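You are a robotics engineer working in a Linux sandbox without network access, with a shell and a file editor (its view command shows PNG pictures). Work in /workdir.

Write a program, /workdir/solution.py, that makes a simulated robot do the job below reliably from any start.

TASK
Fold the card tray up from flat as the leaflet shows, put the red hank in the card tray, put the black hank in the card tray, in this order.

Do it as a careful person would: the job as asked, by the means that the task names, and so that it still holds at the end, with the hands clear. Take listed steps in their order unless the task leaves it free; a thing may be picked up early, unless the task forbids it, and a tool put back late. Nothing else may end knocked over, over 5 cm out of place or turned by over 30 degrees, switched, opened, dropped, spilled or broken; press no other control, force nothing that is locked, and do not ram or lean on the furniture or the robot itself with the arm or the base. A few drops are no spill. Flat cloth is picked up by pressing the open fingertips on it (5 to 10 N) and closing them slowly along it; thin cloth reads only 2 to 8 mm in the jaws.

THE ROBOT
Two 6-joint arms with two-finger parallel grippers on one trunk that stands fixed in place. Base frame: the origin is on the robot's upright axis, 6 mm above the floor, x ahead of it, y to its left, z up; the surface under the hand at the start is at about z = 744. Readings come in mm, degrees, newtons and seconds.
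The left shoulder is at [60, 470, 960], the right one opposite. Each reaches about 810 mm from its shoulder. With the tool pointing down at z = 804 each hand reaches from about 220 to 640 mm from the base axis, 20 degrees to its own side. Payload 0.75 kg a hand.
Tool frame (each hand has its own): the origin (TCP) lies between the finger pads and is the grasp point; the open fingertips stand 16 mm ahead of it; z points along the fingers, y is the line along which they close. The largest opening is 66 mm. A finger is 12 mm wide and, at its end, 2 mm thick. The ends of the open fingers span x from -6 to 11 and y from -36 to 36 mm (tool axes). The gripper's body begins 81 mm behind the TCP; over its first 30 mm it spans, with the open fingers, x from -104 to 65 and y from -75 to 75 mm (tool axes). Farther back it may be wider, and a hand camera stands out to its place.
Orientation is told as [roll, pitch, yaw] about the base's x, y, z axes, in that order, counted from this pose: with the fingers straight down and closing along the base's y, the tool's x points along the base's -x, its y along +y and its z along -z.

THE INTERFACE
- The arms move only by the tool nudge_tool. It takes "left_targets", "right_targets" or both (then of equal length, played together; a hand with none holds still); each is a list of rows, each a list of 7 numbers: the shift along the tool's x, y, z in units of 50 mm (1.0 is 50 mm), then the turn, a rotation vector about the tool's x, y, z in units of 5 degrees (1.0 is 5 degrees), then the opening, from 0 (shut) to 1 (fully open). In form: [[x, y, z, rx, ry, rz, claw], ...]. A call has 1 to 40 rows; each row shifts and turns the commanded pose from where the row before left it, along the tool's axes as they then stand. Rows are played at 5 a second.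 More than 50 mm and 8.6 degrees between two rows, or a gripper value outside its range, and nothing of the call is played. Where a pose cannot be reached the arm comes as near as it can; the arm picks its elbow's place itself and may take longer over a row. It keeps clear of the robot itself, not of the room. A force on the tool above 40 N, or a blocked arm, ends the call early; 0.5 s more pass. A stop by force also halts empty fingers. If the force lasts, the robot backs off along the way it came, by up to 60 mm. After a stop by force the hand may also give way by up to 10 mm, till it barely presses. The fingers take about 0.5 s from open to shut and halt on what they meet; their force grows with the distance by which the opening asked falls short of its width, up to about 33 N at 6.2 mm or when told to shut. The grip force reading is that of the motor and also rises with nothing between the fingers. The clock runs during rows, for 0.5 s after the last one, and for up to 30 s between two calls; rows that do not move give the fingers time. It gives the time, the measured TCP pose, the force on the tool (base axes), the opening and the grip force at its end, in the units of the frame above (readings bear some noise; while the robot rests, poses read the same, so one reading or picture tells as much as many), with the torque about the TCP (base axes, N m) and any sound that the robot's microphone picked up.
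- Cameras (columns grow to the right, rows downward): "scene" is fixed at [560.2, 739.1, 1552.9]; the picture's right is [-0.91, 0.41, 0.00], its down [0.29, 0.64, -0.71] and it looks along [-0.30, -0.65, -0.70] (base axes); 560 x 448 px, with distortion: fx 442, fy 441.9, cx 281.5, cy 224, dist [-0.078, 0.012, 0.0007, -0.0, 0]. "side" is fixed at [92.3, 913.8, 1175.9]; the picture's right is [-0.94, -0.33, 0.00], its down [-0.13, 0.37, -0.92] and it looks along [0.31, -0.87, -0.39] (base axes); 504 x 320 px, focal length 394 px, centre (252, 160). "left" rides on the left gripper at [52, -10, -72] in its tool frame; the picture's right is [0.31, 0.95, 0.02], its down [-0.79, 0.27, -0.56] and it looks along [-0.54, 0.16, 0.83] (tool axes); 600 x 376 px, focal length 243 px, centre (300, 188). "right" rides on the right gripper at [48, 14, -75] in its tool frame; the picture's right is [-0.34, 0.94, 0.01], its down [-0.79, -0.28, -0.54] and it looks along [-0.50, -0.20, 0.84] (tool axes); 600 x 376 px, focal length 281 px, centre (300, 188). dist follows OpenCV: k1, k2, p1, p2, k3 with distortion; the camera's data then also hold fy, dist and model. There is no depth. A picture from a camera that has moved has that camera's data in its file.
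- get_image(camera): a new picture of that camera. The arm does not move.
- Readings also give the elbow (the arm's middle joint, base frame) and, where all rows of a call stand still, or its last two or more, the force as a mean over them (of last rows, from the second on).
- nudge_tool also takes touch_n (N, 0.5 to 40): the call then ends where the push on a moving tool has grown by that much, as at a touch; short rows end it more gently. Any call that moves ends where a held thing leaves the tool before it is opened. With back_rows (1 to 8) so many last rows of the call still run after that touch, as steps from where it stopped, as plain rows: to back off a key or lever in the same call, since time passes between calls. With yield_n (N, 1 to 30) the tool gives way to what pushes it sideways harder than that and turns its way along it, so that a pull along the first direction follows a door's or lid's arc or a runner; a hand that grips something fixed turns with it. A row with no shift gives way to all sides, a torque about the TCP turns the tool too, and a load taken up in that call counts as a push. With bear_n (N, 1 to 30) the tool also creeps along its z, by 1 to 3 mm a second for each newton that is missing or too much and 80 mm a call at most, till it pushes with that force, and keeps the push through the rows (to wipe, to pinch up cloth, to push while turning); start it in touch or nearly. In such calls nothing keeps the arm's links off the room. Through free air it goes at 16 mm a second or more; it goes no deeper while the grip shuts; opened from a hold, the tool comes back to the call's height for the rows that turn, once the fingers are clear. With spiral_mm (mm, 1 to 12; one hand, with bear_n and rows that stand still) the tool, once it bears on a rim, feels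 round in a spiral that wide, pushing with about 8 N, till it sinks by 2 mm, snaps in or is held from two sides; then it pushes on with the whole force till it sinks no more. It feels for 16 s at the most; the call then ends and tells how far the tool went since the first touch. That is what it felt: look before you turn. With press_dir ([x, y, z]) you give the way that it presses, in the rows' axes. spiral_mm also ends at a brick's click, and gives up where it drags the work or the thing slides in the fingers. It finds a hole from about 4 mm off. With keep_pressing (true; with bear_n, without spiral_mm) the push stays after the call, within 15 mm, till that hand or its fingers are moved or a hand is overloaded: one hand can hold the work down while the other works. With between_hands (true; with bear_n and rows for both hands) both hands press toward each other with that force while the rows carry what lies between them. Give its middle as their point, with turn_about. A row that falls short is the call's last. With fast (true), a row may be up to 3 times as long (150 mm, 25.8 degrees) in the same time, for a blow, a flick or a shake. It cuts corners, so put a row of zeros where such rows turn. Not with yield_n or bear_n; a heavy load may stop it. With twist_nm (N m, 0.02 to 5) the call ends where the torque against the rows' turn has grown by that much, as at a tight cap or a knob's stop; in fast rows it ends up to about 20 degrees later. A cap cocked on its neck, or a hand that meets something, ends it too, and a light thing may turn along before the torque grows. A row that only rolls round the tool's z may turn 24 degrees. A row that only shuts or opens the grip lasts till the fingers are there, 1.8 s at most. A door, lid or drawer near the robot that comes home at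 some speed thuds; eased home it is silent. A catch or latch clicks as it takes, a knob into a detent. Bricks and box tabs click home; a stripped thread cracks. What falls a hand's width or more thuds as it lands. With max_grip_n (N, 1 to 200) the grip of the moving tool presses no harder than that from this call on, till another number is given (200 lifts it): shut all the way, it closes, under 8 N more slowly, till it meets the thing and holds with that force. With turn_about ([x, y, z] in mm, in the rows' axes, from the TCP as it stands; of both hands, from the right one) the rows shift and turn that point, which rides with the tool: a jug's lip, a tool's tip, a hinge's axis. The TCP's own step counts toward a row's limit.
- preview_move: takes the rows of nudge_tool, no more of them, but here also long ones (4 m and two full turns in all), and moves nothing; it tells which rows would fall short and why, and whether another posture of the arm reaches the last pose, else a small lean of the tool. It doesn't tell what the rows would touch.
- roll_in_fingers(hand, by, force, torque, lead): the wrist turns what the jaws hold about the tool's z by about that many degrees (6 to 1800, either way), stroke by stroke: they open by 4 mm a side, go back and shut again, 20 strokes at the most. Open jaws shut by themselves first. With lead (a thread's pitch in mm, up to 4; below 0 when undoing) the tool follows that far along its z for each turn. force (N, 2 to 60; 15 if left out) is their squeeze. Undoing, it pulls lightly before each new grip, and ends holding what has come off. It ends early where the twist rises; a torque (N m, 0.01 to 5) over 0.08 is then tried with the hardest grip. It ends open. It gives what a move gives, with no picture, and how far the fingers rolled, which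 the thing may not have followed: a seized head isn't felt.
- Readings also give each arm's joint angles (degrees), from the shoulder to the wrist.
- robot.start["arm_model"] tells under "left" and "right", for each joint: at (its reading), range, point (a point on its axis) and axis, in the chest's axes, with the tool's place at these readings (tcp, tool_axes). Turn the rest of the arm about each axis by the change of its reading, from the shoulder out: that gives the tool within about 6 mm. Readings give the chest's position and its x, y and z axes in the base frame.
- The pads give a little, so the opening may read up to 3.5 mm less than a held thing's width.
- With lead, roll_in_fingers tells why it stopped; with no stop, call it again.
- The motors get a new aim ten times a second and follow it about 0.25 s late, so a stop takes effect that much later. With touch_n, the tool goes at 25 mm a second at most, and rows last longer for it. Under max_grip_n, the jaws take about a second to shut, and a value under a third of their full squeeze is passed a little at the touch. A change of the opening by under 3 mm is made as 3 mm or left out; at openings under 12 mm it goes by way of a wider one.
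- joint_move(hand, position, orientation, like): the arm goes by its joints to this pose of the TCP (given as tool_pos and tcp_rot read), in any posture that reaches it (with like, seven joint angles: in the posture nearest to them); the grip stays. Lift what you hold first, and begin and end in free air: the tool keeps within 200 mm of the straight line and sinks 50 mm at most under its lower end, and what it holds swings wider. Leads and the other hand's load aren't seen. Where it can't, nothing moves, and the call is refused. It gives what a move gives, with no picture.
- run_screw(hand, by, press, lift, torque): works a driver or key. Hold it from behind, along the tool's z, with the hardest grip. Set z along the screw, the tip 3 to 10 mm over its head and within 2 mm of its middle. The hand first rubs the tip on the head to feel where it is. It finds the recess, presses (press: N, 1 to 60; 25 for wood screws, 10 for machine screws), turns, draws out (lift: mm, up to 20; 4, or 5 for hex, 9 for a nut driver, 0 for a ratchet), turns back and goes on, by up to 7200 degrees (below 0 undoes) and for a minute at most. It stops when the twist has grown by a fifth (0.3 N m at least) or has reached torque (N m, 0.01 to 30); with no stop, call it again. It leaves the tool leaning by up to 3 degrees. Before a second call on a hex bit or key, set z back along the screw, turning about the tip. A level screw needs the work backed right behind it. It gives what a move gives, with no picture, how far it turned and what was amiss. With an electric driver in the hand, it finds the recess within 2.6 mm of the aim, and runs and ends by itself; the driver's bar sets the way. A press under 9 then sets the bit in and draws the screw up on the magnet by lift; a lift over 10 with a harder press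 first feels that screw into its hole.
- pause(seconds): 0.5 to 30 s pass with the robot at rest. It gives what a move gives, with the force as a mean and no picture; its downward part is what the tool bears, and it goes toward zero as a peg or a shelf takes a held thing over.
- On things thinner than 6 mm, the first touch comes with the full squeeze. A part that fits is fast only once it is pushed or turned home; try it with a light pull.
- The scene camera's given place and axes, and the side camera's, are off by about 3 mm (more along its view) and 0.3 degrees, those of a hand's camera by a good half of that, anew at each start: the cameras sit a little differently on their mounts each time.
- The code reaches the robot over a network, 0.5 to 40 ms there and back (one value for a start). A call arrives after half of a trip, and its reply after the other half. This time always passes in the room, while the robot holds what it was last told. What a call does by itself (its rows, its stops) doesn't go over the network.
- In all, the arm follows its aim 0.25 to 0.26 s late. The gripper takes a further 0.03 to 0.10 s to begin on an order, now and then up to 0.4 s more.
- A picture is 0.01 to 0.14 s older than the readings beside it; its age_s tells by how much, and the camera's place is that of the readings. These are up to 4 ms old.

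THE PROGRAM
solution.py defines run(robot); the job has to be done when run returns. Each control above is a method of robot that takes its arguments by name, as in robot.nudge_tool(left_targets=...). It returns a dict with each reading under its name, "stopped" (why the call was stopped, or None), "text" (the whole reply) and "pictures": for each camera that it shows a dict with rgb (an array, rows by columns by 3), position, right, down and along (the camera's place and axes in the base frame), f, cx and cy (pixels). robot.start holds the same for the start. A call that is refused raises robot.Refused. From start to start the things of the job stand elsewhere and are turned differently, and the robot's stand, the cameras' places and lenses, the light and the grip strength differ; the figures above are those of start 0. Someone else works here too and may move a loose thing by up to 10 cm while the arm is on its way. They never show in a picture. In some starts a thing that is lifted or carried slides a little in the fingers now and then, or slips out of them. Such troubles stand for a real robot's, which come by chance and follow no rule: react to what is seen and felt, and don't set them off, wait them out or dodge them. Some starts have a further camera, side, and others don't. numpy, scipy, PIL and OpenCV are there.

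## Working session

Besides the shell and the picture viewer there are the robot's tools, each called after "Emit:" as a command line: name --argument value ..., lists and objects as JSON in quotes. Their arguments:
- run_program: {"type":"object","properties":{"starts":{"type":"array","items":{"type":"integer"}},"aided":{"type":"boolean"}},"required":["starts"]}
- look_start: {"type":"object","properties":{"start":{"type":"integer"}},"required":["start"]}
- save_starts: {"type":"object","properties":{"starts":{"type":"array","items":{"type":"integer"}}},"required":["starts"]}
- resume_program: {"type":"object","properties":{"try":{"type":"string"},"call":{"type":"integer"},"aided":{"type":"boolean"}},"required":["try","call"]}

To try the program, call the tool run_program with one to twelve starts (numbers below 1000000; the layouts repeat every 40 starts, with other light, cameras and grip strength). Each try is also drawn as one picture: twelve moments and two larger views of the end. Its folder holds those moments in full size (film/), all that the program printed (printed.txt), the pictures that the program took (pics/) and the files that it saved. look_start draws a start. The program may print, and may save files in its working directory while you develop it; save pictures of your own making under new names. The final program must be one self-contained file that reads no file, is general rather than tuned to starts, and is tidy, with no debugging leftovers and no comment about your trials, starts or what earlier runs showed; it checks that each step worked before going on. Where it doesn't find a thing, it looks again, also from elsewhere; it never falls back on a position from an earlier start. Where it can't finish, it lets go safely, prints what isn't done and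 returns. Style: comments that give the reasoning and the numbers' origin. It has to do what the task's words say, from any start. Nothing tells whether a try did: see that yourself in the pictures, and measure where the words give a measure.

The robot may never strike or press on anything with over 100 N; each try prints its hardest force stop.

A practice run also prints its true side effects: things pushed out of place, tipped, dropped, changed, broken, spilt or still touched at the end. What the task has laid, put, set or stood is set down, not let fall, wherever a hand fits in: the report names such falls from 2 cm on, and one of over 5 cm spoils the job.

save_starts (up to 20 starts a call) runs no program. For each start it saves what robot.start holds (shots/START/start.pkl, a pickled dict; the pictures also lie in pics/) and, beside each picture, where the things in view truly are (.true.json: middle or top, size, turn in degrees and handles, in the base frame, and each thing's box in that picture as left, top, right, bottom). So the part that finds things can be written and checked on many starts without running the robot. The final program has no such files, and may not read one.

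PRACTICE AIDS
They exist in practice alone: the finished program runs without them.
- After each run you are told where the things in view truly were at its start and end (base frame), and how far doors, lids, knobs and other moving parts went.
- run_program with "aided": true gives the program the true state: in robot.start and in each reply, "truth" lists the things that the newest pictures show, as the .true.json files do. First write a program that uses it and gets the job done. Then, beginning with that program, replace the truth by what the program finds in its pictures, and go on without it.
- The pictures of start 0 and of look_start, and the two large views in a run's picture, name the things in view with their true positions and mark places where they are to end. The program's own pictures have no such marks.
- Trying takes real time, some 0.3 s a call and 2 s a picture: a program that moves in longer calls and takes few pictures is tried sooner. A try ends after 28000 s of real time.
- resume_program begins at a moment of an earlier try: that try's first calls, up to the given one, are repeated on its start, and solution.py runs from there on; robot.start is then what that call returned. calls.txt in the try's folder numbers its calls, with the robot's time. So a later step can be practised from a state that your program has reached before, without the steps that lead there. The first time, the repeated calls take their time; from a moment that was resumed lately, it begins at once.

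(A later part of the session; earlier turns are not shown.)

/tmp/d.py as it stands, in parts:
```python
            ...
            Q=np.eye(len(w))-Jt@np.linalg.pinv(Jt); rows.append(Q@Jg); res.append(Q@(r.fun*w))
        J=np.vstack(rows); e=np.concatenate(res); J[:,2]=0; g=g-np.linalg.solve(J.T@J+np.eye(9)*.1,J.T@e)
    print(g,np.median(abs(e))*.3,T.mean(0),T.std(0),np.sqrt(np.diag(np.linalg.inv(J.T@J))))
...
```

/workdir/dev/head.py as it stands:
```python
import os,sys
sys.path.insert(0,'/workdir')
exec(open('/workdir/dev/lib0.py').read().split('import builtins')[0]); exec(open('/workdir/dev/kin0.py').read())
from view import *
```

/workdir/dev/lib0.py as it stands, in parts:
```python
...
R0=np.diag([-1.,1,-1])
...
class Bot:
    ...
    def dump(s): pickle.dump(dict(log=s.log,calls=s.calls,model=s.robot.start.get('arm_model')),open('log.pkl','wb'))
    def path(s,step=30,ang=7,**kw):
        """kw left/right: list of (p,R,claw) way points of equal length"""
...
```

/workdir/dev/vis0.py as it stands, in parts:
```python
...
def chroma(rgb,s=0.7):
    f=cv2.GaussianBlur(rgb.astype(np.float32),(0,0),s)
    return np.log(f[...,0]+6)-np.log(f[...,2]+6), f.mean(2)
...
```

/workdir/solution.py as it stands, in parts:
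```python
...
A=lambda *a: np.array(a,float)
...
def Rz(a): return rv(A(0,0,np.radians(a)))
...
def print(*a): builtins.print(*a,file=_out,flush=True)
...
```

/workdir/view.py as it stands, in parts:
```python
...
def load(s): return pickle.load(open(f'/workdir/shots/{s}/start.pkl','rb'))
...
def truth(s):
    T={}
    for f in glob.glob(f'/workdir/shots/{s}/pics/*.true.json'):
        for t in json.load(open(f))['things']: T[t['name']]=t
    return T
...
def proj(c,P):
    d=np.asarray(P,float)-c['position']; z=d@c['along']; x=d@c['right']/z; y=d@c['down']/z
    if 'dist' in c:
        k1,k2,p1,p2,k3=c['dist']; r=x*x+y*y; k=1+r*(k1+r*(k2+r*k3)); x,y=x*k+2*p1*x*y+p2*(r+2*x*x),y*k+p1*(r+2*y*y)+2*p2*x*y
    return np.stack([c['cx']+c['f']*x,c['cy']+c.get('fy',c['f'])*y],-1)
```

```bash
cd /workdir && sed -i 's/g=g-np.linalg.solve(J.T@J+np.eye(9)\*.1,J.T@e)/J[:,2]=0; g=g-np.linalg.solve(J.T@J+np.eye(9)*.1,J.T@e)/' /tmp/d.py && python3 /tmp/d.py | sed -n '4,6p;10p'
mkdir -p src && cat > src/a_base.py <<'E'
import re

import cv2
import numpy as np
from scipy.ndimage import map_coordinates
from scipy.spatial.transform import Rotation


class Failed(Exception):
    """A step could not be done."""


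# ---------------------------------------------------------------- geometry (mm, degrees)

def vec(*a):
    return np.array(a, float)


def unit(v):
    return v / np.maximum(np.linalg.norm(v, axis=-1, keepdims=True), 1e-9)


def sin(a):
    return np.sin(np.radians(a))


def cos(a):
    return np.cos(np.radians(a))


def rot_x(a):
    c, s = cos(a), sin(a)
    return np.array([[1, 0, 0], [0, c, -s], [0, s, c]])


def rot_y(a):
    c, s = cos(a), sin(a)
    return np.array([[c, 0, s], [0, 1, 0], [-s, 0, c]])


def rot_z(a):
    c, s = cos(a), sin(a)
    return np.array([[c, -s, 0], [s, c, 0], [0, 0, 1]])


def rot(turn):
    return cv2.Rodrigues(np.radians(turn))[0]


def turn_of(R):
    return Rotation.from_matrix(R).as_rotvec(degrees=True)


UP = vec(0, 0, 1)
DOWNWARD = np.diag([-1.0, 1, -1])  # the tool's axes at roll = pitch = yaw = 0


# ---------------------------------------------------------------- the arms

SIDE = {'left': 1, 'right': -1}
# Link lengths as robot.start["arm_model"] gives them; the upper arm is cranked.
UPPER_ARM, FOREARM, HAND = vec(59.55, 0, 300), 300.0, 199.74
FLANGE = np.array([[0, 0, 1.0], [0, 1, 0], [-1, 0, 0]])
JOINT_MIN, JOINT_MAX = vec(-175, -104, 2, -175, -105, -175), vec(175, 70, 178, 175, 126, 175)


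def shoulder(hand):
    return vec(60, 470 * SIDE[hand], 960)


def forward(hand, q):
    """The tool's place and axes at joint angles q. The left arm's rolls count mirrored."""
    m = -SIDE[hand]
    upper = rot_z(m * q[0]) @ rot_y(q[1])
    fore = upper @ rot_y(q[2] - 90)
    last = fore @ rot_x(m * q[3]) @ rot_y(q[4]) @ rot_x(m * q[5])
    return shoulder(hand) + upper @ UPPER_ARM + fore[:, 0] * FOREARM + last[:, 0] * HAND, last @ FLANGE


def inverse(hand, p, R):
    """The joint angles, elbow up, for a tool pose; None if it is too far."""
    m = -SIDE[hand]
    d = p - R[:, 2] * HAND - shoulder(hand)
    span, upper = np.linalg.norm(d), np.linalg.norm(UPPER_ARM)
    if span > upper + FOREARM - 1:
        return None
    yaw, rise = np.degrees([np.arctan2(d[1], d[0]), np.arcsin(d[2] / span)])
    at_shoulder, at_wrist = (np.degrees(np.arccos((a * a + span ** 2 - b * b) / (2 * a * span)))
                             for a, b in ((upper, FOREARM), (FOREARM, upper)))
    lift = 90 - rise - at_shoulder - np.degrees(np.arctan2(UPPER_ARM[0], UPPER_ARM[2]))
    pitch = at_wrist - rise
    M = (rot_z(yaw) @ rot_y(pitch)).T @ R @ FLANGE.T
    roll, bend, spin = np.degrees([np.arctan2(M[1, 0], -M[2, 0]), np.arccos(np.clip(M[0, 0], -1, 1)),
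                                   np.arctan2(M[0, 1], M[0, 2])])
    return vec(m * yaw, lift, pitch - lift + 90, m * roll, bend, m * spin)


def read_pose(reply, hand):
    R = Rotation.from_euler('xyz', reply[hand + '_tcp_rot'], degrees=True).as_matrix()
    return np.array(reply[hand + '_tool_pos'], float), R @ DOWNWARD


def read_joints(reply, hand):
    return np.delete(np.array(reply[hand + '_joint angles'], float), 2)  # the third is always 0


E
cat > src/b_model.py <<'E'
# ---------------------------------------------------------------- the model of tray, cameras and arms
# All that is estimated lies in one vector x. Tray axes: X across the tray, away from the robot, Y along
# it to the left, Z up, from the table under the middle of its floor. `side` is -1 for the long wall
# next to the robot and 1 for the far one; `end` is 1 for the left end and -1 for the right one.

SIGNS = (-1, 1)
PLACE, TABLE, SIZE = [0, 1, 2], [3], [4, 5, 6]  # x, y, yaw; table height; length, width, wall height
WALL = {-1: 7, 1: 8}  # crease angles, 0 when flat
EAR = {(-1, -1): 9, (-1, 1): 10, (1, -1): 11, (1, 1): 12}
OUTER, TOP, INNER = {-1: 13, 1: 16}, {-1: 14, 1: 17}, {-1: 15, 1: 18}
FLOOR = 6  # panels go by the index of their crease; the floor has none
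MOUNT = {name: list(range(19 + 6 * i, 25 + 6 * i)) for i, name in enumerate(('scene', 'side', 'left', 'right'))}
ZERO = {'left': list(range(43, 49)), 'right': list(range(49, 55))}  # true joint angles less their readings
UNKNOWNS = 55

CARD = 3.0  # thickness
PLY = 3.4  # outer wall, ear and inner wall come to lie this far apart


def blank(x):
    """Each panel of the flat blank as (index, parent, point on its crease, fold at 1 degree, outline).

    The cut's proportions are measured on rectified close views of the blank. Outlines run anticlockwise.
    """
    length, width, height = x[SIZE]
    l, w = length / 2, width / 2
    root, tip = l - PLY, l - PLY + 0.47 * width
    top, hem = l + height, l + 2 * height + PLY

    def strip(y0, y1, w0, w1):
        return [(-w0, y0), (w0, y0), (w1, y1), (-w1, y1)]

    def mirrored(outline, side, end):
        return (np.array(outline) * (side, end))[::side * end]

    panels = [(FLOOR, None, None, None, np.array(strip(-l, l, w, w)))]
    for side in SIGNS:
        outline = [(w, -root), (w + height, -root), (w + height, root), (w, root)]
        panels.append((WALL[side], FLOOR, (side * w, 0), (0, -side), mirrored(outline, side, 1)))
        for end in SIGNS:
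            outline = [(w + 2.5, root), (w + height - 2, root), (w + height - 4, tip - 26),
                       (w + height - 17, tip), (w + 7.5, tip), (w + 3.5, tip - 4)]
            panels.append((EAR[side, end], WALL[side], (0, end * root), (end, 0), mirrored(outline, side, end)))
    for end in SIGNS:
        for index, parent, outline in ((OUTER[end], FLOOR, strip(l, top, w + 1.5, w + 1.5)),
                                       (TOP[end], OUTER[end], strip(top, top + 2 * PLY, w - 2.5, w - 2.5)),
                                       (INNER[end], TOP[end], strip(top + 2 * PLY, hem, w - 2.5, w - 3.5))):
            panels.append((index, parent, (0, end * outline[0][1]), (end, 0), mirrored(outline, 1, end)))
    return panels


def folded(x):
    """The panels in the base frame: index -> (corners of the mid-plane, normal of the side that began on top)."""
    frames = {FLOOR: (rot_z(x[2]), vec(x[0], x[1], x[3] + CARD / 2))}
    out = {}
    for index, parent, point, axis, outline in blank(x):
        if parent is not None:
            R, t = frames[parent]
            fold = rot_x(axis[0] * x[index]) if axis[0] else rot_y(axis[1] * x[index])
            point = vec(*point, 0)
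            frames[index] = R @ fold, t + R @ (point - fold @ point)
        R, t = frames[index]
        out[index] = outline @ R[:, :2].T + t, R[:, 2]
    return out


def to_base(x, *p):
    return rot_z(x[2]) @ np.ravel(p) + x[[0, 1, 3]]


def to_tray(x, p):
    return (p - x[[0, 1, 3]]) @ rot_z(x[2])


E
```

```text
Traceback (most recent call last):
  File "/tmp/d.py", line 32, in <module>
    print(g,np.median(abs(e))*.3,T.mean(0),T.std(0),np.sqrt(np.diag(np.linalg.inv(J.T@J))))
                                                                    ~~~~~~~~~~~~~^^^^^^^
numpy.linalg.LinAlgError: Singular matrix
```

```bash
cd /workdir && sed -i 's/,np.sqrt(np.diag(np.linalg.inv(J.T@J))))/)/' /tmp/d.py && python3 /tmp/d.py | sed -n '4,6p;10p'; ls src
```

```text
[-1.54  8.1  16.   33.22  2.67  7.16  1.96  4.05  8.61] 0.04996571183634405 [0.   0.65 0.13] [2.06 1.11 2.04]
[1.08 1.89 2.29]
left [-1.2   0.38 -0.57] [1.76 1.11 1.88] [ 51.7  -13.28 -72.09] [3.19 3.25 1.8 ]
right [1.2  0.92 0.83] [1.59 1.04 1.96] [ 49.05  12.27 -73.78] [3.23 3.1  1.88]
a_base.py
b_model.py
```

```bash
cd /workdir
cat > /tmp/e.py <<'E'
exec(open('/workdir/dev/head.py').read()); exec(open('/workdir/dev/vis0.py').read())
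np.set_printoptions(precision=2)
rows={k:[] for k in('scene','side','left','right')}
for s in list(range(42))+[47,64,69,80]:
    r=load(s); T=truth(s)
    c0=T['card tray']; 
    class t: pass
    t.L,t.W=c0['size'][:2]; t.R=Rz((c0['yaw']+180)%180-90); t.o=A(*c0['centre'][:2],c0['foot_top_z'][0]); t.H=.27*t.L
    o,_=outline(t.L,t.W,t.H,.47*t.W); g=np.mgrid[-200:200:5,-300:300:5].reshape(2,-1).T.astype(float)
    d=np.array([cv2.pointPolygonTest(o.astype(np.float32),tuple(p),True) for p in g])
    P=t.o+np.c_[g,np.full(len(g),3)]@t.R.T
    for k,c in r['pictures'].items():
        c={a:(np.array(b) if isinstance(b,list) else b) for a,b in c.items()}
        f=cv2.GaussianBlur(c['rgb'].astype(np.float32),(0,0),.7); uv=proj(c,P).round().astype(int); ok=(uv>=0).all(1)&(uv<f.shape[1::-1]).all(1)&((P-c['position'])@c['along']>20)
        px=f[uv[ok,1],uv[ok,0]]; dd=d[ok]; v=px.mean(1); L=np.log(px+6); u=L[:,0]-L[:,2]; w=L[:,1]-(L[:,0]+L[:,2])/2
        a=(dd>25)&(v>70); b=(dd<-25)&(v>70)
        if a.sum()<20 or b.sum()<20: continue
        m=lambda z:np.median(z)
        fing=np.percentile(f[250:330,5:40].mean(2),50) if k in SIDE else np.percentile(f.mean(2),10)
        rows[k].append([m(u[b]),m(u[a])-m(u[b]),m(w[b]),m(w[a])-m(w[b]),m(v[b]),m(v[a]),m(v[a])/m(v[b]),fing/m(v[b]),1.48*m(abs(u[a]-m(u[a])))])
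for k,v in rows.items(): print(k,len(v)); print(np.percentile(v,[0,10,50,90,100],axis=0))
E
python3 /tmp/e.py
```

```text
scene 46
[[ -0.05   0.25  -0.06  -0.02 128.5  107.06   0.61   0.23   0.01]
 [ -0.01   0.3   -0.03  -0.01 142.38 113.42   0.68   0.24   0.01]
 [  0.1    0.38   0.01   0.03 169.12 130.11   0.76   0.29   0.01]
 [  0.15   0.44   0.07   0.08 198.42 155.12   0.89   0.33   0.02]
 [  0.26   0.49   0.15   0.1  226.88 184.39   0.97   0.36   0.03]]
side 46
[[ -0.11   0.27  -0.09  -0.03 120.88  88.88   0.6    0.19   0.01]
 [  0.     0.31  -0.05  -0.02 136.93 103.4    0.67   0.23   0.01]
 [  0.09   0.36   0.     0.03 164.72 125.2    0.76   0.28   0.01]
 [  0.16   0.44   0.05   0.08 201.72 155.98   0.88   0.32   0.02]
 [  0.22   0.53   0.07   0.09 228.06 170.43   0.96   0.45   0.02]]
left 42
[[ -0.15   0.28  -0.06  -0.03 141.28 101.67   0.56   0.12   0.01]
 [  0.02   0.3   -0.02   0.   153.23 110.87   0.65   0.14   0.01]
 [  0.09   0.36   0.02   0.03 186.45 137.86   0.71   0.2    0.01]
 [  0.19   0.45   0.05   0.08 217.11 155.56   0.82   0.32   0.02]
 [  0.29   0.48   0.09   0.12 249.1  177.91   0.85   0.61   0.02]]
right 44
[[ -0.06   0.26  -0.08  -0.02 120.72 100.16   0.59   0.16   0.01]
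 [ -0.01   0.31  -0.04  -0.01 141.25 115.17   0.68   0.21   0.01]
 [  0.07   0.37  -0.     0.03 172.41 132.36   0.76   0.28   0.01]
 [  0.16   0.43   0.05   0.08 214.59 158.72   0.89   0.99   0.02]
 [  0.2    0.5    0.07   0.12 234.01 186.48   0.99   1.25   0.02]]
```

```bash
cd /workdir && cat > /tmp/e.py <<'E'
exec(open('/workdir/dev/head.py').read()); exec(open('/workdir/dev/vis0.py').read())
np.set_printoptions(precision=2)
for run in ('018_start7','018_start47','018_start0'):
    D=pickle.load(open(f'/workdir/runs/{run}/log.pkl','rb'))['log']
    for h in SIDE:
        o=[]
        for d in D:
            if d['cam']!=h: continue
            u,v=chroma(d['pic']['rgb']); ok=v>75
            thr,_=cv2.threshold(np.clip((u[ok]+0.5)*128,0,255).astype(np.uint8),0,255,cv2.THRESH_OTSU); thr=thr/128-0.5
            a=ok&(u>thr); b=ok&(u<thr); o.append([np.median(u[b]),np.median(u[a]),np.percentile(v[b],80),np.percentile(v[a],80),a.mean(),v.mean()])
        o=np.array(o); print(run,h,np.percentile(o,[5,50,95],axis=0).T.ravel(),np.corrcoef(o[:,0],o[:,4])[0,1].round(2))
E
python3 /tmp/e.py
```

```text
018_start7 left [  0.05   0.06   0.07   0.4    0.4    0.41 169.91 188.35 214.02 121.08 135.9  145.95   0.07   0.31   0.47  73.38 105.03 125.51] 0.36
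018_start7 right [  0.05   0.06   0.06   0.39   0.39   0.4  166.84 180.12 213.16 116.54 127.06 142.91   0.09   0.4    0.56  95.   103.37 119.51] 0.5
018_start47 left [  0.17   0.19   0.2    0.54   0.55   0.56 169.19 182.06 204.55 148.39 160.22 167.36   0.11   0.39   0.53  95.16 119.95 137.1 ] 0.36
018_start47 right [  0.06   0.11   0.11   0.42   0.42   0.43 160.42 198.7  240.62 154.16 162.91 175.03   0.09   0.4    0.52 101.65 121.12 130.57] 0.15
018_start0 left [ -0.15  -0.14  -0.14   0.23   0.24   0.25 179.33 207.36 220.64 135.87 154.79 172.9    0.16   0.32   0.47 115.14 132.65 146.74] 0.76
018_start0 right [ -0.03  -0.03  -0.02   0.38   0.38   0.39 180.64 201.59 224.77 156.46 169.58 177.99   0.13   0.43   0.59 118.03 133.15 141.23] 0.57
```

```bash
cd /workdir && cat > src/c_vision.py <<'E'
# ---------------------------------------------------------------- pictures

class Shot:
    """One picture, sorted into card (1), grey table (-1) and anything else (0)."""

    def __init__(self, name, picture, reply, palettes):
        self.name = name
        self.position = np.array(picture['position'], float)
        self.axes = np.array([picture[k] for k in ('right', 'down', 'along')], float).T
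        self.focal = vec(picture['f'], picture.get('fy', picture['f']))
        self.centre = vec(picture['cx'], picture['cy']) - 0.5
        self.dist = picture.get('dist')
        self.joints = read_joints(reply, name) if name in SIDE else None
        self.tool = read_pose(reply, name) if name in SIDE else None
        rgb = cv2.GaussianBlur(np.asarray(picture['rgb'], np.float32), (0, 0), 0.7)
        self.size = np.array(rgb.shape[1::-1])
        self.light = rgb.mean(2) / np.percentile(rgb.mean(2), 90)
        # Ratios of colours do not change with shade. A camera's cast is taken from all its pictures: the table
        # and the card are the two commonest values of red over blue that lie 0.25 to 0.55 (as a log) apart.
        r, g, b = np.log(rgb + 6).transpose(2, 0, 1)
        warm, green, lit = r - b, g - (r + b) / 2, self.light > 0.5
        counts = palettes[name] = palettes.get(name, 0) + np.histogram(warm[lit], 150, (-0.4, 1.1))[0]
        counts = np.convolve(counts, np.hanning(7), 'same')
        apart = np.arange(150) - np.arange(150)[:, None]
        pairs = np.outer(counts, counts) * ((apart > 22) & (apart < 58))
        grey, brown = np.array(np.unravel_index(pairs.argmax(), pairs.shape)) / 100 - 0.395
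        self.warm = (warm - grey) / (brown - grey)
        self.green = green - np.median(green[lit & (abs(self.warm) < 0.3)] if (lit & (abs(self.warm) < 0.3)).any() else 0)
        kind = np.clip(2 * self.warm - 1, -1, 1)
        # The robot is under 0.3 of the table's brightness. Card in shade is as dark, but keeps its colour.
        sure = np.clip((self.light - np.where(kind > 0, 0.15, 0.33)) / 0.08, 0, 1)
        self.card = (kind * sure * (abs(self.green - 0.04) < 0.2) * (self.warm < 2.2)).astype(np.float32)

    def camera(self, x):
        """Where the camera truly was, by the mount's and the joints' errors in x."""
        mount = x[MOUNT[self.name]]
        position, axes = self.position + self.axes @ mount[:3], self.axes @ rot(mount[3:])
        if self.joints is None:
            return position, axes
        (p0, R0), (p1, R1) = forward(self.name, self.joints), forward(self.name, self.joints + x[ZERO[self.name]])
        return p1 + R1 @ R0.T @ (position - p0), R1 @ R0.T @ axes

    def project(self, camera, points):
        d = (points - camera[0]) @ camera[1]
        uv = d[..., :2] / np.maximum(d[..., 2:], 1)
        if self.dist is not None:
            k1, k2, p1, p2, k3 = self.dist
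            u, v = uv[..., 0], uv[..., 1]
            r2 = np.minimum(u * u + v * v, 1.5)
            k = 1 + r2 * (k1 + r2 * (k2 + r2 * k3))
            uv = np.stack([u * k + 2 * p1 * u * v + p2 * (r2 + 2 * u * u),
                           v * k + 2 * p2 * u * v + p1 * (r2 + 2 * v * v)], -1)
        return self.centre + self.focal * uv

    def shape(self, camera, panels):
        """The picture that the panels would make: 1 on card, -1 beside it."""
        mask = np.zeros(self.size[::-1] * 2, np.uint8)
        for corners, normal in panels.values():
            solid = np.r_[corners + normal * CARD / 2, corners - normal * CARD / 2]
            depth = (solid - camera[0]) @ camera[1][:, 2] - 10
            front, back = depth > 0, depth <= 0
            if front.any():  # what lies behind the lens is cut off
                share = (depth[front, None] / (depth[front, None] - depth[back]))[..., None]
                cut = solid[front, None] + share * (solid[back] - solid[front, None])
                uv = self.project(camera, np.r_[solid[front], cut.reshape(-1, 3)])
                hull = cv2.convexHull(np.round((uv * 2 + 0.5) * 4).astype(np.int32))
                cv2.fillConvexPoly(mask, hull, 200, shift=2)
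        return cv2.resize(mask, None, fx=0.5, fy=0.5, interpolation=cv2.INTER_AREA) / 100.0 - 1


def sample(image, uv):
    return map_coordinates(image, [uv[..., 1], uv[..., 0]], order=1)


def corner_table(panels):
    """All corners in one array, with their panels' normals."""
    return (np.concatenate([c for c, _ in panels.values()]),
            np.concatenate([np.broadcast_to(n, c.shape) for c, n in panels.values()]))


def match_outline(shot, x, reach):
    """Seek the model's outline in a picture, up to `reach` pixels across it.

    Gives a function of (x, corner table) for the misses in pixels, and how many points had card on both
    sides or table on both sides.
    """
    camera, panels = shot.camera(x), folded(x)
    corners, normals = corner_table(panels)
    sizes = np.cumsum([0] + [len(c) for c, _ in panels.values()])
    following = np.concatenate([np.roll(np.arange(a, b), -1) for a, b in zip(sizes, sizes[1:])])
    counts = (np.linalg.norm(corners[following] - corners, axis=1) / 6).astype(int)
    first = np.repeat(np.arange(len(corners)), counts)
    share = np.concatenate([(np.arange(n) + 0.5) / max(n, 1) for n in counts])[:, None]
    first, share = np.r_[first, first], np.r_[share, share]  # either side of an edge may face the table
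    second = following[first]
    points, along = corners[first] + share * (corners[second] - corners[first]), corners[second] - corners[first]
    uv = shot.project(camera, points)
    across = unit(shot.project(camera, points + unit(along)) - uv)[:, ::-1] * (1, -1)
    across[len(across) // 2:] *= -1
    face = np.sign(((shot.project(camera, points + normals[first]) - uv) * across).sum(1))[:, None] * CARD / 2
    uv = shot.project(camera, points + face * normals[first])
    shape = shot.shape(camera, panels)
    keep = ((sample(shape, uv + 1.5 * across) < -0.8) & (sample(shape, uv + 4 * across) < -0.8)
            & ((points - camera[0]) @ camera[1][:, 2] > 20) & (sample(shape, uv - across) > 0))
    first, second, share, face, uv, across = (a[keep] for a in (first, second, share, face, uv, across))

    half = int(np.clip(reach / 2, 5, 14))  # the window on each side, in half pixels
    steps = np.arange(-2 * reach - half, 2 * reach + half + 1) / 2
    line = sample(shot.card, uv[:, None] + steps[:, None] * across[:, None])
    windows = np.lib.stride_tricks.sliding_window_view(line, 2 * half + 1, axis=1)
    inside, outside = windows[..., :half].mean(2), -windows[..., half + 1:].mean(2)
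    score, steps, rows = inside + outside, steps[half:-half], np.arange(len(uv))
    best = np.clip((score - 0.3 * abs(steps) / reach).argmax(1), 1, len(steps) - 2) if len(uv) else rows
    before, at, after = (score[rows, best + k] for k in (-1, 0, 1))
    shift = steps[best] + np.clip((before - after) / np.minimum(before - 2 * at + after, -1e-6), -2, 2) / 4
    found = (inside[rows, best] > 0.3) & (outside[rows, best] > 0.3) & (abs(shift) < reach - 0.4)
    wrong = int((~found & (inside[:, 2 * reach] * outside[:, 2 * reach] < -0.4)).sum())
    first, second, share, face, across = (a[found] for a in (first, second, share, face, across))
    goal = (uv[found] * across).sum(1) + shift[found]

    def misses(x, table):
        corners, normals = table
        points = corners[first] + share * (corners[second] - corners[first]) + face * normals[first]
        return (shot.project(shot.camera(x), points) * across).sum(1) - goal

    return misses, wrong


def match_fingers(shot, x, reach):
    """The same for the open fingertips, which tie a hand's camera to its tool."""
    # The three edges that bound a fingertip as its camera sees it (tool axes), from many pictures.
    edges = np.array([[(8.1, 35.9, 16), (12.15, 44.5, -4)], [(-1.55, 33.2, 16), (8.1, 33.2, 16)],
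                      [(-1.55, 33.2, 16), (-8.7, 35.2, -4)]])
    edges = np.r_[edges, edges * (1, -1, 1)].repeat(6, 0)
    along = edges[:, 1] - edges[:, 0]
    points = edges[:, 0] + np.tile(np.linspace(0.2, 0.8, 6), 6)[:, None] * along
    p, R = shot.tool

    def seen(x, points):
        mount = x[MOUNT[shot.name]]
        return shot.project((shot.position + shot.axes @ mount[:3], shot.axes @ rot(mount[3:])), points @ R.T + p)

    uv = seen(x, points)
    across = unit(seen(x, points + unit(along)) - uv)[:, ::-1] * (1, -1)
    middle = vec(5, 0, 0) + np.sign(points) * (0, 38, 0)
    across *= np.sign(((uv - seen(x, middle)) * across).sum(1))[:, None]
    steps = np.arange(-4 * reach - 4, 4 * reach + 5) / 4
    line = sample(shot.light, uv[:, None] + steps[:, None] * across[:, None])
    rise = (line[:, 8:] - line[:, :-8]) * (line[:, :-8] < 0.5)
    found = rise.max(1) > 0.15
    goal = (uv * across).sum(1) + steps[4:-4][rise.argmax(1)]
    return (lambda x, table: 3 * ((seen(x, points) * across).sum(1) - goal)[found]), 0


def refine(x, prior, spread, matchers, reaches):
    """Fit the unknowns that have a spread to the pictures, seeking ever nearer. Gives x, hits and misses."""
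    x, free = x.copy(), np.flatnonzero(spread)
    nudges = np.eye(UNKNOWNS)[free] * 0.01
    for reach in reaches:
        matches = [match(shot, x, reach) for match, shot in matchers]
        scale = max(0.7, reach / 5)

        def misses(y, index=None):
            table = corner_table(folded(y))
            return [m(y, table) if index is None or index < MOUNT['scene'][0]
                    or index in MOUNT[shot.name] + ZERO.get(shot.name, []) else None
                    for (m, _), (_, shot) in zip(matches, matchers)]

        parts = misses(x)
        miss = np.concatenate(parts)
        J = np.array([np.concatenate([0 * a if b is None else (b - a) / 0.01 for a, b in zip(parts, misses(x + d, i))])
                      for i, d in zip(free, nudges)]).T
        step, stiff = np.zeros(len(free)), np.diag(spread[free] ** -2.0)
        for _ in range(6):  # points along one edge err together, so each counts for a ninth
            weight = 1 / (scale ** 2 + (miss + J @ step) ** 2) / 9
            information = J.T @ (J * weight[:, None]) + stiff
            step = np.linalg.solve(information, stiff @ (prior - x)[free] - J.T @ (weight * miss))
        x[free] += step
    doubt = np.zeros(UNKNOWNS)
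    doubt[free] = np.sqrt(np.diag(np.linalg.inv(information)))
    return x, misses(x), [wrong for _, wrong in matches], doubt


def from_above(shot, x, image, z, cell):
    """A picture's values laid on the level z: x from 100 to 750 down the rows, y from -700 to 700."""
    grid = np.stack(np.meshgrid(np.arange(100, 750, cell), np.arange(-700, 700, cell), [z], indexing='ij'), -1)[:, :, 0]
    camera = shot.camera(x)
    return sample(image, shot.project(camera, grid)) * ((grid - camera[0]) @ camera[1][:, 2] > 20), grid


def find_blank(shots, x):
    """The place, turn and rough size of the flat blank: its cut is tried everywhere on the table."""
    cell, best = 5, (0, x)
    view = sum(from_above(shot, x, shot.card, x[3] + CARD, cell)[0] for shot in shots)
    view = cv2.copyMakeBorder(np.clip(view, -1, 1).astype(np.float32), *[64] * 4, cv2.BORDER_CONSTANT)
    for scale in (0.92, 1.0, 1.08):
        for yaw in range(-90, 90, 4):
            y = x.copy()
            y[PLACE], y[SIZE] = (0, 0, yaw), x[SIZE] * scale
            cut = np.zeros((129, 129), np.uint8)
            for corners, _ in folded(y).values():
                cv2.fillConvexPoly(cut, np.round(corners[:, 1::-1] / cell + 64).astype(np.int32), 1)
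            kernel = 2.0 * cut - cv2.dilate(cut, np.ones((9, 9)))
            fit = cv2.matchTemplate(view, kernel.astype(np.float32), cv2.TM_CCORR) / abs(kernel).sum()
            if fit.max() > best[0]:
                y[:2] = np.array(np.unravel_index(fit.argmax(), fit.shape)) * cell + (100, -700)
                best = fit.max(), y
    return best


E
cat > dev/off.py <<'E'
import sys,glob,pickle,time
sys.path.insert(0,'/workdir')
from view import load,truth,save,sheet
for _f in sorted(glob.glob('/workdir/src/*.py')): exec(compile(open(_f).read(),_f,'exec'))
np.set_printoptions(precision=1,suppress=True,linewidth=200)
NAMES={'front wall':7,'back wall':8,'right front ear':9,'left front ear':10,'right back ear':11,'left back ear':12,'right outer wall':13,'right wall top':14,'right inner wall':15,'left outer wall':16,'left wall top':17,'left inner wall':18}
def x_true(T):
    x=np.zeros(UNKNOWNS); c=T['card tray']; x[:4]=*c['centre'][:2],(c['yaw']+180)%180-90,c['foot_top_z'][0]; x[4:6]=c['size'][:2]
    P=lambda n:np.array(T['card tray '+n]['pivot'])
    hs=[np.linalg.norm(P(e+' wall top')-P(e+' outer wall')) for e in SIDE if f'card tray {e} wall top' in T and f'card tray {e} outer wall' in T]
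    x[6]=np.mean(hs) if hs else .27*x[4]
    for n,i in NAMES.items():
        if 'card tray '+n in T: x[i]=T['card tray '+n]['now']
    return x
def overlay(shot,rgb,x,k=1,col=(0,0,255)):
    im=cv2.resize(rgb,None,fx=k,fy=k,interpolation=cv2.INTER_CUBIC); cam=shot.camera(x)
    for c,n in folded(x).values():
        if ((c-cam[0])@cam[1][:,2]).min()>10: cv2.polylines(im,[np.round(((shot.project(cam,c+n*1.5)+.5)*k-.5)*8).astype(np.int32)],True,col,1,cv2.LINE_AA,3)
    return im
E
cat > /tmp/f.py <<'E'
exec(open('/workdir/dev/off.py').read())
out=[]
for s in list(range(42))+[47,64,69,80]:
    r=load(s); xt=x_true(truth(s)); pal={}
    sh={k:Shot(k,p,r,pal) for k,p in r['pictures'].items()}
    x=np.zeros(UNKNOWNS); x[3]=748; x[SIZE]=215,145,57
    t0=time.time(); sc,y=find_blank([sh['scene']],x); t1=time.time()
    sp=np.zeros(UNKNOWNS); sp[:7]=50,50,20,5,15,10,4
    z,m,wr,db=refine(y,y,sp,[(match_outline,sh['scene'])],(10,6,3,2))
    out.append((z-xt)[:7]); 
    if sc<.6 or abs(out[-1][[0,1,2,4,5,6]]).max()>9: print(s,round(sc,2),(y-xt)[:3],(z-xt)[:7],len(m[0]),wr,round(t1-t0,2),round(time.time()-t1,2))
print(np.mean(out,0),np.std(out,0))
E
python3 /tmp/f.py
```

```text
0 0.83 [-6. 13.  2.] [-5.1 10.1 -0.2  4.8 -1.5 -3.6 -0.1] 177 [0] 0.17 0.02
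6 0.61 [-4. 14.  0.] [ -3.2   6.7   0.2   8.3 -26.9  -4.4  -0.5] 119 [12] 0.16 0.02
9 0.81 [-3. -5. -1.] [ -0.2 -14.5   0.   -7.6   2.5  -1.3   1.1] 209 [0] 0.16 0.02
12 0.75 [ -8. -34.  -3.] [ -9.6 -30.2  -0.4  -8.  -31.   -1.6   1.3] 125 [29] 0.17 0.02
17 0.8 [11. -7. -2.] [  8.5  -8.4   0.7  -5.3 -17.9  -3.7   0.8] 155 [22] 0.17 0.02
21 0.81 [-7. 26. -1.] [-5.3  9.6  0.4  4.8 -4.6 -4.6  0.2] 177 [0] 0.16 0.02
24 0.83 [14.  1. -2.] [11.7 -1.4 -0.1  1.2  3.4 -1.4  1. ] 176 [0] 0.16 0.02
25 0.46 [ 94. -92.  58.] [ 96.1 -92.8  58.7  -8.7  -1.2 -12.7  -3.2] 21 [129] 0.16 0.02
27 0.86 [15. -8.  0.] [15.5 -8.9  0.6 -2.2  4.9 -1.2  1.3] 193 [0] 0.16 0.02
33 0.87 [ 3. 11.  0.] [ 2.   9.4  0.5  7.9 -2.3 -4.  -0.7] 204 [0] 0.16 0.02
34 0.68 [-18.  23.   1.] [-16.2  19.3   0.2   5.   -3.4  -6.2  -0.5] 131 [0] 0.16 0.02
36 0.82 [-3.  9.  0.] [-0.3 11.1 -0.1  2.5  1.5 -4.1  0.5] 200 [0] 0.16 0.02
40 0.6 [ 4. 18.  2.] [-2.5  9.8 -0.3  4.4 -2.3 -3.8 -0.1] 126 [0] 0.16 0.02
47 0.7 [16. 48.  3.] [ 15.1  33.2   0.9   3.7 -26.5 -21.   -4. ] 80 [31] 0.16 0.02
[ 2.1 -1.5  1.4  0.4 -1.7 -3.8  0.4] [15.2 16.6  8.6  5.   7.8  3.1  1. ]
```

```bash
cd /workdir && cat > /tmp/g.py <<'E'
exec(open('/workdir/dev/off.py').read())
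np.set_printoptions(precision=2)
def spread0():
    sp=np.zeros(UNKNOWNS); sp[:7]=50,50,20,6,15,10,4
    for c in('scene','side'): sp[MOUNT[c]]=3,3,6,.35,.35,.35
    for h in SIDE: sp[MOUNT[h]]=1.5,2,2.5,.17,.17,.17; sp[ZERO[h]]=1.5,.6,.6,3,2,2
    return sp
for run in ('018_start7','018_start47','018_start0'):
    D=pickle.load(open(f'/workdir/runs/{run}/log.pkl','rb'))['log']; pal={}
    xt=x_true(D[-1]['T'])
    S=[Shot(d['cam'],d['pic'],d['r'],pal) for d in D]
    x=np.zeros(UNKNOWNS); x[3]=748; x[SIZE]=215,145,57
    sc,y=find_blank(S[:1],x); sp=spread0(); t0=time.time()
    M=[(match_outline,s) for s in S[:2]]+[(match_fingers,[s for s in S if s.name==h][1]) for h in SIDE]
    z,m,wr,db=refine(y,y,sp,M,(10,6,3,2)); print(run,(z-xt)[:7],db[:7])
    M+=[(match_outline,s) for s in S[2:]]
    z,m,wr,db=refine(z,y,sp,M,(40,25,15,8,5,3,3,3)); print(' all',(z-xt)[:7],db[:7],time.time()-t0)
    for h in SIDE: print('  ',h,z[ZERO[h]],db[ZERO[h]],z[MOUNT[h]])
    print('  ',z[MOUNT['scene']],z[MOUNT['side']]); print('  ',np.array([np.median(abs(a)) if len(a) else 0 for a in m]).round(1),wr)
    pickle.dump(z,open(f'/workdir/tmp/{run}.x','wb'))
    for h in SIDE:
        o=[]
        for s in S:
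            if s.name!=h: continue
            sp=np.zeros(UNKNOWNS); sp[ZERO[h]]=.3,.3,.3,.5,.5,.5
            w,m,_,db=refine(z,z,sp,[(match_outline,s)],(5,3,3))
            o.append(np.r_[(w-z)[ZERO[h]],forward(h,s.joints+w[ZERO[h]])[0]-forward(h,s.joints+z[ZERO[h]])[0],np.median(abs(m[0]))])
        print('  per picture',h,np.std(o,0),np.mean(o,0)[-1])
E
python3 /tmp/g.py
```

```text
018_start7 [-4.74  0.16 -0.39  5.2  -0.17 -3.87  0.19] [5.63 9.5  0.31 4.87 4.   1.39 0.77]
 all [ 5.52 -1.85 -0.67  3.06  2.07 -1.7   0.8 ] [0.46 0.34 0.06 0.48 0.31 0.21 0.09] 2.0082955360412598
   left [ 0.52 -0.01 -0.87 -0.31 -1.23  0.5 ] [0.06 0.08 0.11 0.04 0.08 0.15] [ 1.04  1.37  0.79 -0.23  0.06  0.12]
   right [ 1.09  0.15 -0.26 -4.09 -1.46  1.36] [0.05 0.08 0.13 0.05 0.1  0.15] [-0.32 -3.98 -2.42 -0.16  0.09  0.12]
   [-3.4  -1.08 -1.48  0.12 -0.31  0.35] [-1.25  1.09 -5.54  0.05 -0.23  0.07]
   [0.2 0.3 0.7 0.6 0.5 0.5 0.5 0.3 0.4 0.2 0.3 0.3 0.5 0.4 0.6 0.5 0.1 0.6 0.5 0.4 0.5 0.3 0.3 0.3 0.5 0.3 0.5 0.2 0.4 0.2 0.4 0.4 0.7 0.7 0.3 0.3 0.6 0.4 0.4 0.4 0.3 0.2 0.5 0.4 0.2 0.5 0.5 0.5 0.2
 0.4 0.6] [0, 0, 0, 0, 1, 0, 0, 0, 1, 3, 5, 2, 0, 0, 0, 0, 8, 0, 0, 4, 4, 0, 0, 2, 4, 1, 0, 0, 0, 0, 0, 0, 0, 0, 12, 1, 4, 1, 0, 4, 0, 5, 5, 0, 3, 0, 3, 0, 4, 5, 5]
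  per picture left [0.04 0.04 0.02 0.07 0.06 0.09 0.24 0.21 0.34 0.06] 0.21122036083451648
  per picture right [0.04 0.08 0.02 0.1  0.13 0.06 0.49 0.42 0.59 0.04] 0.19950196395063288
018_start47 [  2.04  26.83  -0.16   5.81 -12.56  -7.03  -1.01] [ 5.14 11.26  0.34  4.91  6.74  2.18  1.  ]
 all [ 5.84 -0.7  -0.57  3.66  2.01 -1.6   0.81] [0.5  0.36 0.06 0.46 0.34 0.2  0.1 ] 1.9855687618255615
   left [ 0.46  0.11 -0.99 -0.34 -1.05  0.42] [0.06 0.07 0.11 0.04 0.09 0.14] [ 1.59  0.96  0.53 -0.09  0.16  0.04]
   right [ 1.1   0.16 -0.24 -4.05 -1.69  1.24] [0.06 0.09 0.14 0.05 0.1  0.14] [ 0.44 -3.21  2.31  0.03  0.15  0.13]
   [-0.28 -1.03 -0.21  0.28  0.07  0.18] [-3.31 -1.26 -1.71  0.23 -0.26  0.06]
   [0.3 0.2 0.6 0.2 0.4 0.6 0.4 0.2 0.9 0.3 0.5 0.5 1.  0.6 0.6 0.7 0.3 0.3 0.5 0.3 1.  0.3 0.4 0.4 0.6 0.3 0.3 0.5 0.7 0.4 0.2 0.4 1.2 0.6 0.5 0.2 0.3 0.5 0.3 0.5 0.6 0.5 0.6 0.6 0.2 0.4 0.7 0.4 0.3
 0.2 1.1] [1, 0, 0, 0, 0, 0, 0, 0, 8, 16, 6, 2, 0, 0, 0, 0, 7, 0, 1, 4, 7, 0, 0, 2, 2, 0, 0, 3, 0, 0, 2, 1, 0, 1, 16, 0, 3, 1, 7, 5, 0, 4, 1, 0, 0, 0, 8, 0, 1, 16, 5]
  per picture left [0.05 0.04 0.03 0.09 0.07 0.1  0.35 0.29 0.36 0.06] 0.2202151513601521
  per picture right [0.05 0.05 0.02 0.11 0.1  0.09 0.42 0.62 0.47 0.06] 0.20045035041555115
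018_start0 [-3.66 10.13 -0.04  5.31 -2.13 -4.53 -0.48] [5.16 9.36 0.34 4.8  3.61 1.47 0.77]
 all [-0.38  2.16  0.84  0.94  1.21 -1.93  0.12] [0.37 0.37 0.05 0.59 0.34 0.16 0.06] 1.5095772743225098
   left [-1.37 -0.34  0.21  2.51  1.1  -0.13] [0.05 0.08 0.1  0.05 0.09 0.14] [-1.48  1.15  1.78 -0.12  0.06 -0.01]
   right [ 1.47  0.15 -0.12 -2.56 -1.62  1.88] [0.04 0.08 0.12 0.04 0.09 0.12] [ 0.21 -1.18  0.17 -0.12 -0.04  0.04]
   [ 0.41 -0.48 -1.43  0.13 -0.35 -0.43] [ 0.74  1.15 -6.43  0.18 -0.1   0.04]
   [0.2 0.2 0.6 0.6 0.3 0.2 0.5 0.2 0.2 0.2 0.3 0.3 0.2 0.1 0.3 0.2 0.2 0.3 0.2 0.2 0.2 0.4 0.4 0.4 0.3 0.3 0.2 0.5 0.3 0.3 0.2 0.2 0.4 0.3 0.1 0.5 0.6 0.1] [15, 0, 0, 0, 0, 29, 11, 0, 8, 0, 0, 8, 6, 4, 0, 8, 8, 10, 0, 0, 0, 4, 9, 0, 0, 0, 0, 6, 0, 4, 1, 1, 0, 1, 0, 2, 1, 0]
  per picture left [0.02 0.05 0.03 0.05 0.06 0.07 0.35 0.24 0.51 0.04] 0.16123770853885167
  per picture right [0.03 0.03 0.02 0.05 0.04 0.08 0.19 0.18 0.23 0.04] 0.16439079495040765
```

```bash
cd /workdir && python3 - <<'E'
p='/workdir/src/b_model.py'; s=open(p).read()
s=s.replace("""            panels.append((index, parent, (0, end * outline[0][1]), (end, 0), mirrored(outline, 1, end)))
""","""            panels.append((index, parent, (0, end * outline[0][1]), (end, 0), mirrored(outline, 1, end)))
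        for side in SIGNS:
            tab = np.array(strip(hem, hem + CARD, 0.093 * width, 0.085 * width)) + (0.275 * width, 0)
            panels.append((('tab', side, end), INNER[end], None, None, mirrored(tab, side, end)))
""")
s=s.replace("""        if parent is not None:
            R, t = frames[parent]
""","""        R, t = frames[parent or FLOOR]
        if axis:
""").replace("""            frames[index] = R @ fold, t + R @ (point - fold @ point)
        R, t = frames[index]
""","""            R, t = frames[index] = R @ fold, t + R @ (point - fold @ point)
""").replace("fold at 1 degree","the crease's axis")
open(p,'w').write(s)
E
python3 /tmp/g.py | grep -E "all|per pic"
cat > /tmp/h.py <<'E'
exec(open('/workdir/dev/off.py').read())
np.set_printoptions(precision=2)
for run in ('018_start7','018_start47','018_start0'):
    C=pickle.load(open(f'/workdir/runs/{run}/log.pkl','rb'))['calls']
    for h in SIDE:
        Q=[(inverse(h,*c['cmd'][h]),read_joints(c['r'],h)) for c in C if h in c['moved']]
        c=np.array([q[0] for q in Q]); m=np.array([q[1] for q in Q]); d=np.diff(c,axis=0); e=(m-c)[1:]
        print(run,h)
        for j in range(6):
            a=e[d[:,j]>2.5,j]; b=e[d[:,j]<-2.5,j]; print('   j',j,'up',np.percentile(a,[10,50,90]),'down',np.percentile(b,[10,50,90]))
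E
python3 /tmp/h.py
```

```text
 all [ 5.67 -1.74 -0.65  3.14  1.62 -1.47  0.68] [0.46 0.33 0.06 0.47 0.31 0.2  0.08] 2.14308762550354
  per picture left [0.04 0.04 0.03 0.07 0.06 0.09 0.25 0.19 0.35 0.06] 0.1854025255141218
  per picture right [0.04 0.06 0.02 0.09 0.11 0.06 0.42 0.41 0.47 0.05] 0.17720329366547283
 all [ 5.63 -0.92 -0.59  4.01  1.64 -1.3   0.62] [0.49 0.35 0.06 0.44 0.33 0.2  0.1 ] 2.118398904800415
  per picture left [0.05 0.04 0.03 0.09 0.06 0.1  0.33 0.29 0.33 0.06] 0.19645264518797248
  per picture right [0.05 0.05 0.02 0.11 0.1  0.08 0.42 0.59 0.49 0.05] 0.17978072757353092
 all [-0.38  2.21  0.84  1.09  1.   -1.79  0.08] [0.36 0.37 0.05 0.57 0.33 0.15 0.06] 1.6035070419311523
  per picture left [0.03 0.05 0.03 0.05 0.06 0.07 0.36 0.26 0.54 0.03] 0.15514887362816304
  per picture right [0.03 0.03 0.02 0.06 0.04 0.08 0.2  0.2  0.22 0.03] 0.1491435584014618
018_start7 left
   j 0 up [-3.25 -0.44 -0.06] down [-2.89 -1.16  0.04]
   j 1 up [-0.86 -0.56  0.14] down [-0.23  1.05  2.47]
   j 2 up [-1.13 -0.55 -0.09] down [-4.53  0.74  1.  ]
   j 3 up [-1.34 -0.56  0.49] down [-0.44 -0.2   0.92]
   j 4 up [-1.65 -0.25  2.19] down [-1.06  0.49  0.83]
   j 5 up [-0.35  0.07  3.43] down [0.   0.5  3.69]
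018_start7 right
   j 0 up [-0.15 -0.06  0.04] down [-0.22  0.01  0.11]
   j 1 up [-0.66 -0.48 -0.38] down [0.77 0.94 1.17]
   j 2 up [-0.73 -0.49 -0.3 ] down [-0.06  0.28  0.62]
   j 3 up [-0.34 -0.2  -0.07] down [-0.36 -0.18 -0.02]
   j 4 up [-0.44 -0.17  0.19] down [0.23 0.41 0.72]
   j 5 up [-0.56 -0.19 -0.05] down [-0.1   0.16  0.42]
018_start47 left
   j 0 up [-3.08 -0.24  0.07] down [-2.53 -1.26  0.23]
   j 1 up [-0.6  -0.24  1.02] down [0.15 1.07 2.29]
   j 2 up [-1.72 -0.99 -0.75] down [-4.63 -0.13  0.48]
   j 3 up [-1.59 -0.8  -0.17] down [-0.72 -0.4   0.96]
   j 4 up [-1.01  0.05  2.68] down [-0.14  0.78  1.31]
   j 5 up [-0.14  0.2   2.72] down [0.26 0.72 3.23]
018_start47 right
   j 0 up [-0.1  -0.04  0.16] down [-0.03  0.12  0.24]
   j 1 up [-0.77 -0.35  0.05] down [0.76 0.98 1.14]
   j 2 up [-0.94 -0.71 -0.21] down [-0.36  0.26  0.83]
   j 3 up [-0.53 -0.15  0.07] down [-0.41 -0.08  0.12]
   j 4 up [-0.57 -0.23  0.29] down [0.01 0.38 0.58]
   j 5 up [-0.46 -0.29  0.04] down [-0.01  0.32  0.5 ]
018_start0 left
   j 0 up [-0.29  0.02  0.04] down [-0.05  0.18  0.26]
   j 1 up [-0.36 -0.22  0.78] down [0.9  1.31 1.54]
   j 2 up [-0.82 -0.46 -0.3 ] down [-1.48  0.01  0.4 ]
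   j 3 up [-0.43 -0.11  0.19] down [0.17 0.37 0.57]
   j 4 up [-0.34 -0.12  0.58] down [0.3  0.51 0.91]
   j 5 up [-0.44 -0.29 -0.2 ] down [-0.02  0.15  0.53]
018_start0 right
   j 0 up [-0.1   0.16  0.18] down [-0.09  0.06  0.24]
   j 1 up [-0.75 -0.45 -0.06] down [0.82 1.26 1.47]
   j 2 up [-0.8  -0.36 -0.22] down [-0.    0.82  1.03]
   j 3 up [0.07 0.15 0.23] down [-0.16  0.31  0.52]
   j 4 up [-0.55 -0.32  0.29] down [-0.07  0.19  0.66]
   j 5 up [-0.65 -0.58  0.03] down [-0.06  0.15  0.52]
```

```bash
cd /workdir
cat > /tmp/h.py <<'E'
exec(open('/workdir/dev/off.py').read())
np.set_printoptions(precision=2)
def jac(h,q):
    p,R=forward(h,q); J=[]
    for d in np.eye(6)*.01:
        p1,R1=forward(h,q+d); J.append(np.r_[(p1-p)/1000,np.radians(turn_of(R1@R.T))]/np.radians(.01))
    return np.array(J).T
for run in ('018_start7','018_start47','018_start0'):
    C=pickle.load(open(f'/workdir/runs/{run}/log.pkl','rb'))['calls']
    for h in SIDE:
        if h=='left' and run!='018_start0': continue
        X=[];Y=[];Q=[]
        for c in C:
            if h not in c['moved']: continue
            q=read_joints(c['r'],h); Y.append(inverse(h,*c['cmd'][h])-q); X.append(jac(h,q).T@np.r_[c['r'][h+'_wrist_force'],c['r'][h+'_wrist_torque']]); Q.append(q)
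        X=np.array(X);Y=np.array(Y); print(run,h)
        for j in range(6):
            k=np.polyfit(X[:,j],Y[:,j],1); print('   ',j,k,'res',np.std(Y[:,j]-np.polyval(k,X[:,j])).round(2),'of',Y[:,j].std().round(2),'tau',X[:,j].mean().round(2),X[:,j].std().round(2))
E
python3 /tmp/h.py
```

```text
018_start7 right
    0 [0.24 0.03] res 0.13 of 0.14 tau 0.01 0.19
    1 [ 0.47 -0.38] res 0.67 of 0.69 tau 0.21 0.37
    2 [-0.22  0.12] res 0.4 of 0.48 tau 0.01 1.16
    3 [-0.69  0.04] res 0.24 of 0.25 tau -0.0 0.09
    4 [-0.07 -0.08] res 0.41 of 0.42 tau -0.0 0.8
    5 [-5.09  0.13] res 0.3 of 0.32 tau 0.0 0.02
018_start47 right
    0 [-0.11 -0.07] res 0.14 of 0.14 tau 0.03 0.26
    1 [-0.25 -0.23] res 0.65 of 0.65 tau 0.24 0.37
    2 [-0.25  0.09] res 0.5 of 0.57 tau 0.07 1.09
    3 [0.04 0.02] res 0.31 of 0.31 tau 0.01 0.09
    4 [-0.    0.03] res 0.38 of 0.38 tau 0.04 0.77
    5 [0.7  0.02] res 0.32 of 0.32 tau 0.0 0.03
018_start0 left
    0 [-0.17 -0.01] res 0.18 of 0.19 tau 0.03 0.3
    1 [ 0.39 -0.72] res 0.68 of 0.69 tau 0.28 0.39
    2 [-0.08  0.33] res 0.58 of 0.59 tau 0.01 1.24
    3 [-0.64 -0.17] res 0.3 of 0.3 tau 0.01 0.09
    4 [-0.16 -0.17] res 0.44 of 0.47 tau 0.04 0.92
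    5 [-1.62  0.08] res 0.29 of 0.29 tau 0.0 0.02
018_start0 right
    0 [ 0.05 -0.07] res 0.17 of 0.17 tau -0.02 0.25
    1 [ 0.37 -0.43] res 0.76 of 0.78 tau 0.36 0.48
    2 [-0.29 -0.13] res 0.55 of 0.69 tau 0.24 1.41
    3 [-0.62 -0.33] res 0.2 of 0.21 tau -0.03 0.08
    4 [ 0.01 -0.03] res 0.39 of 0.39 tau 0.18 0.96
    5 [-2.12  0.14] res 0.39 of 0.39 tau -0.0 0.02
```

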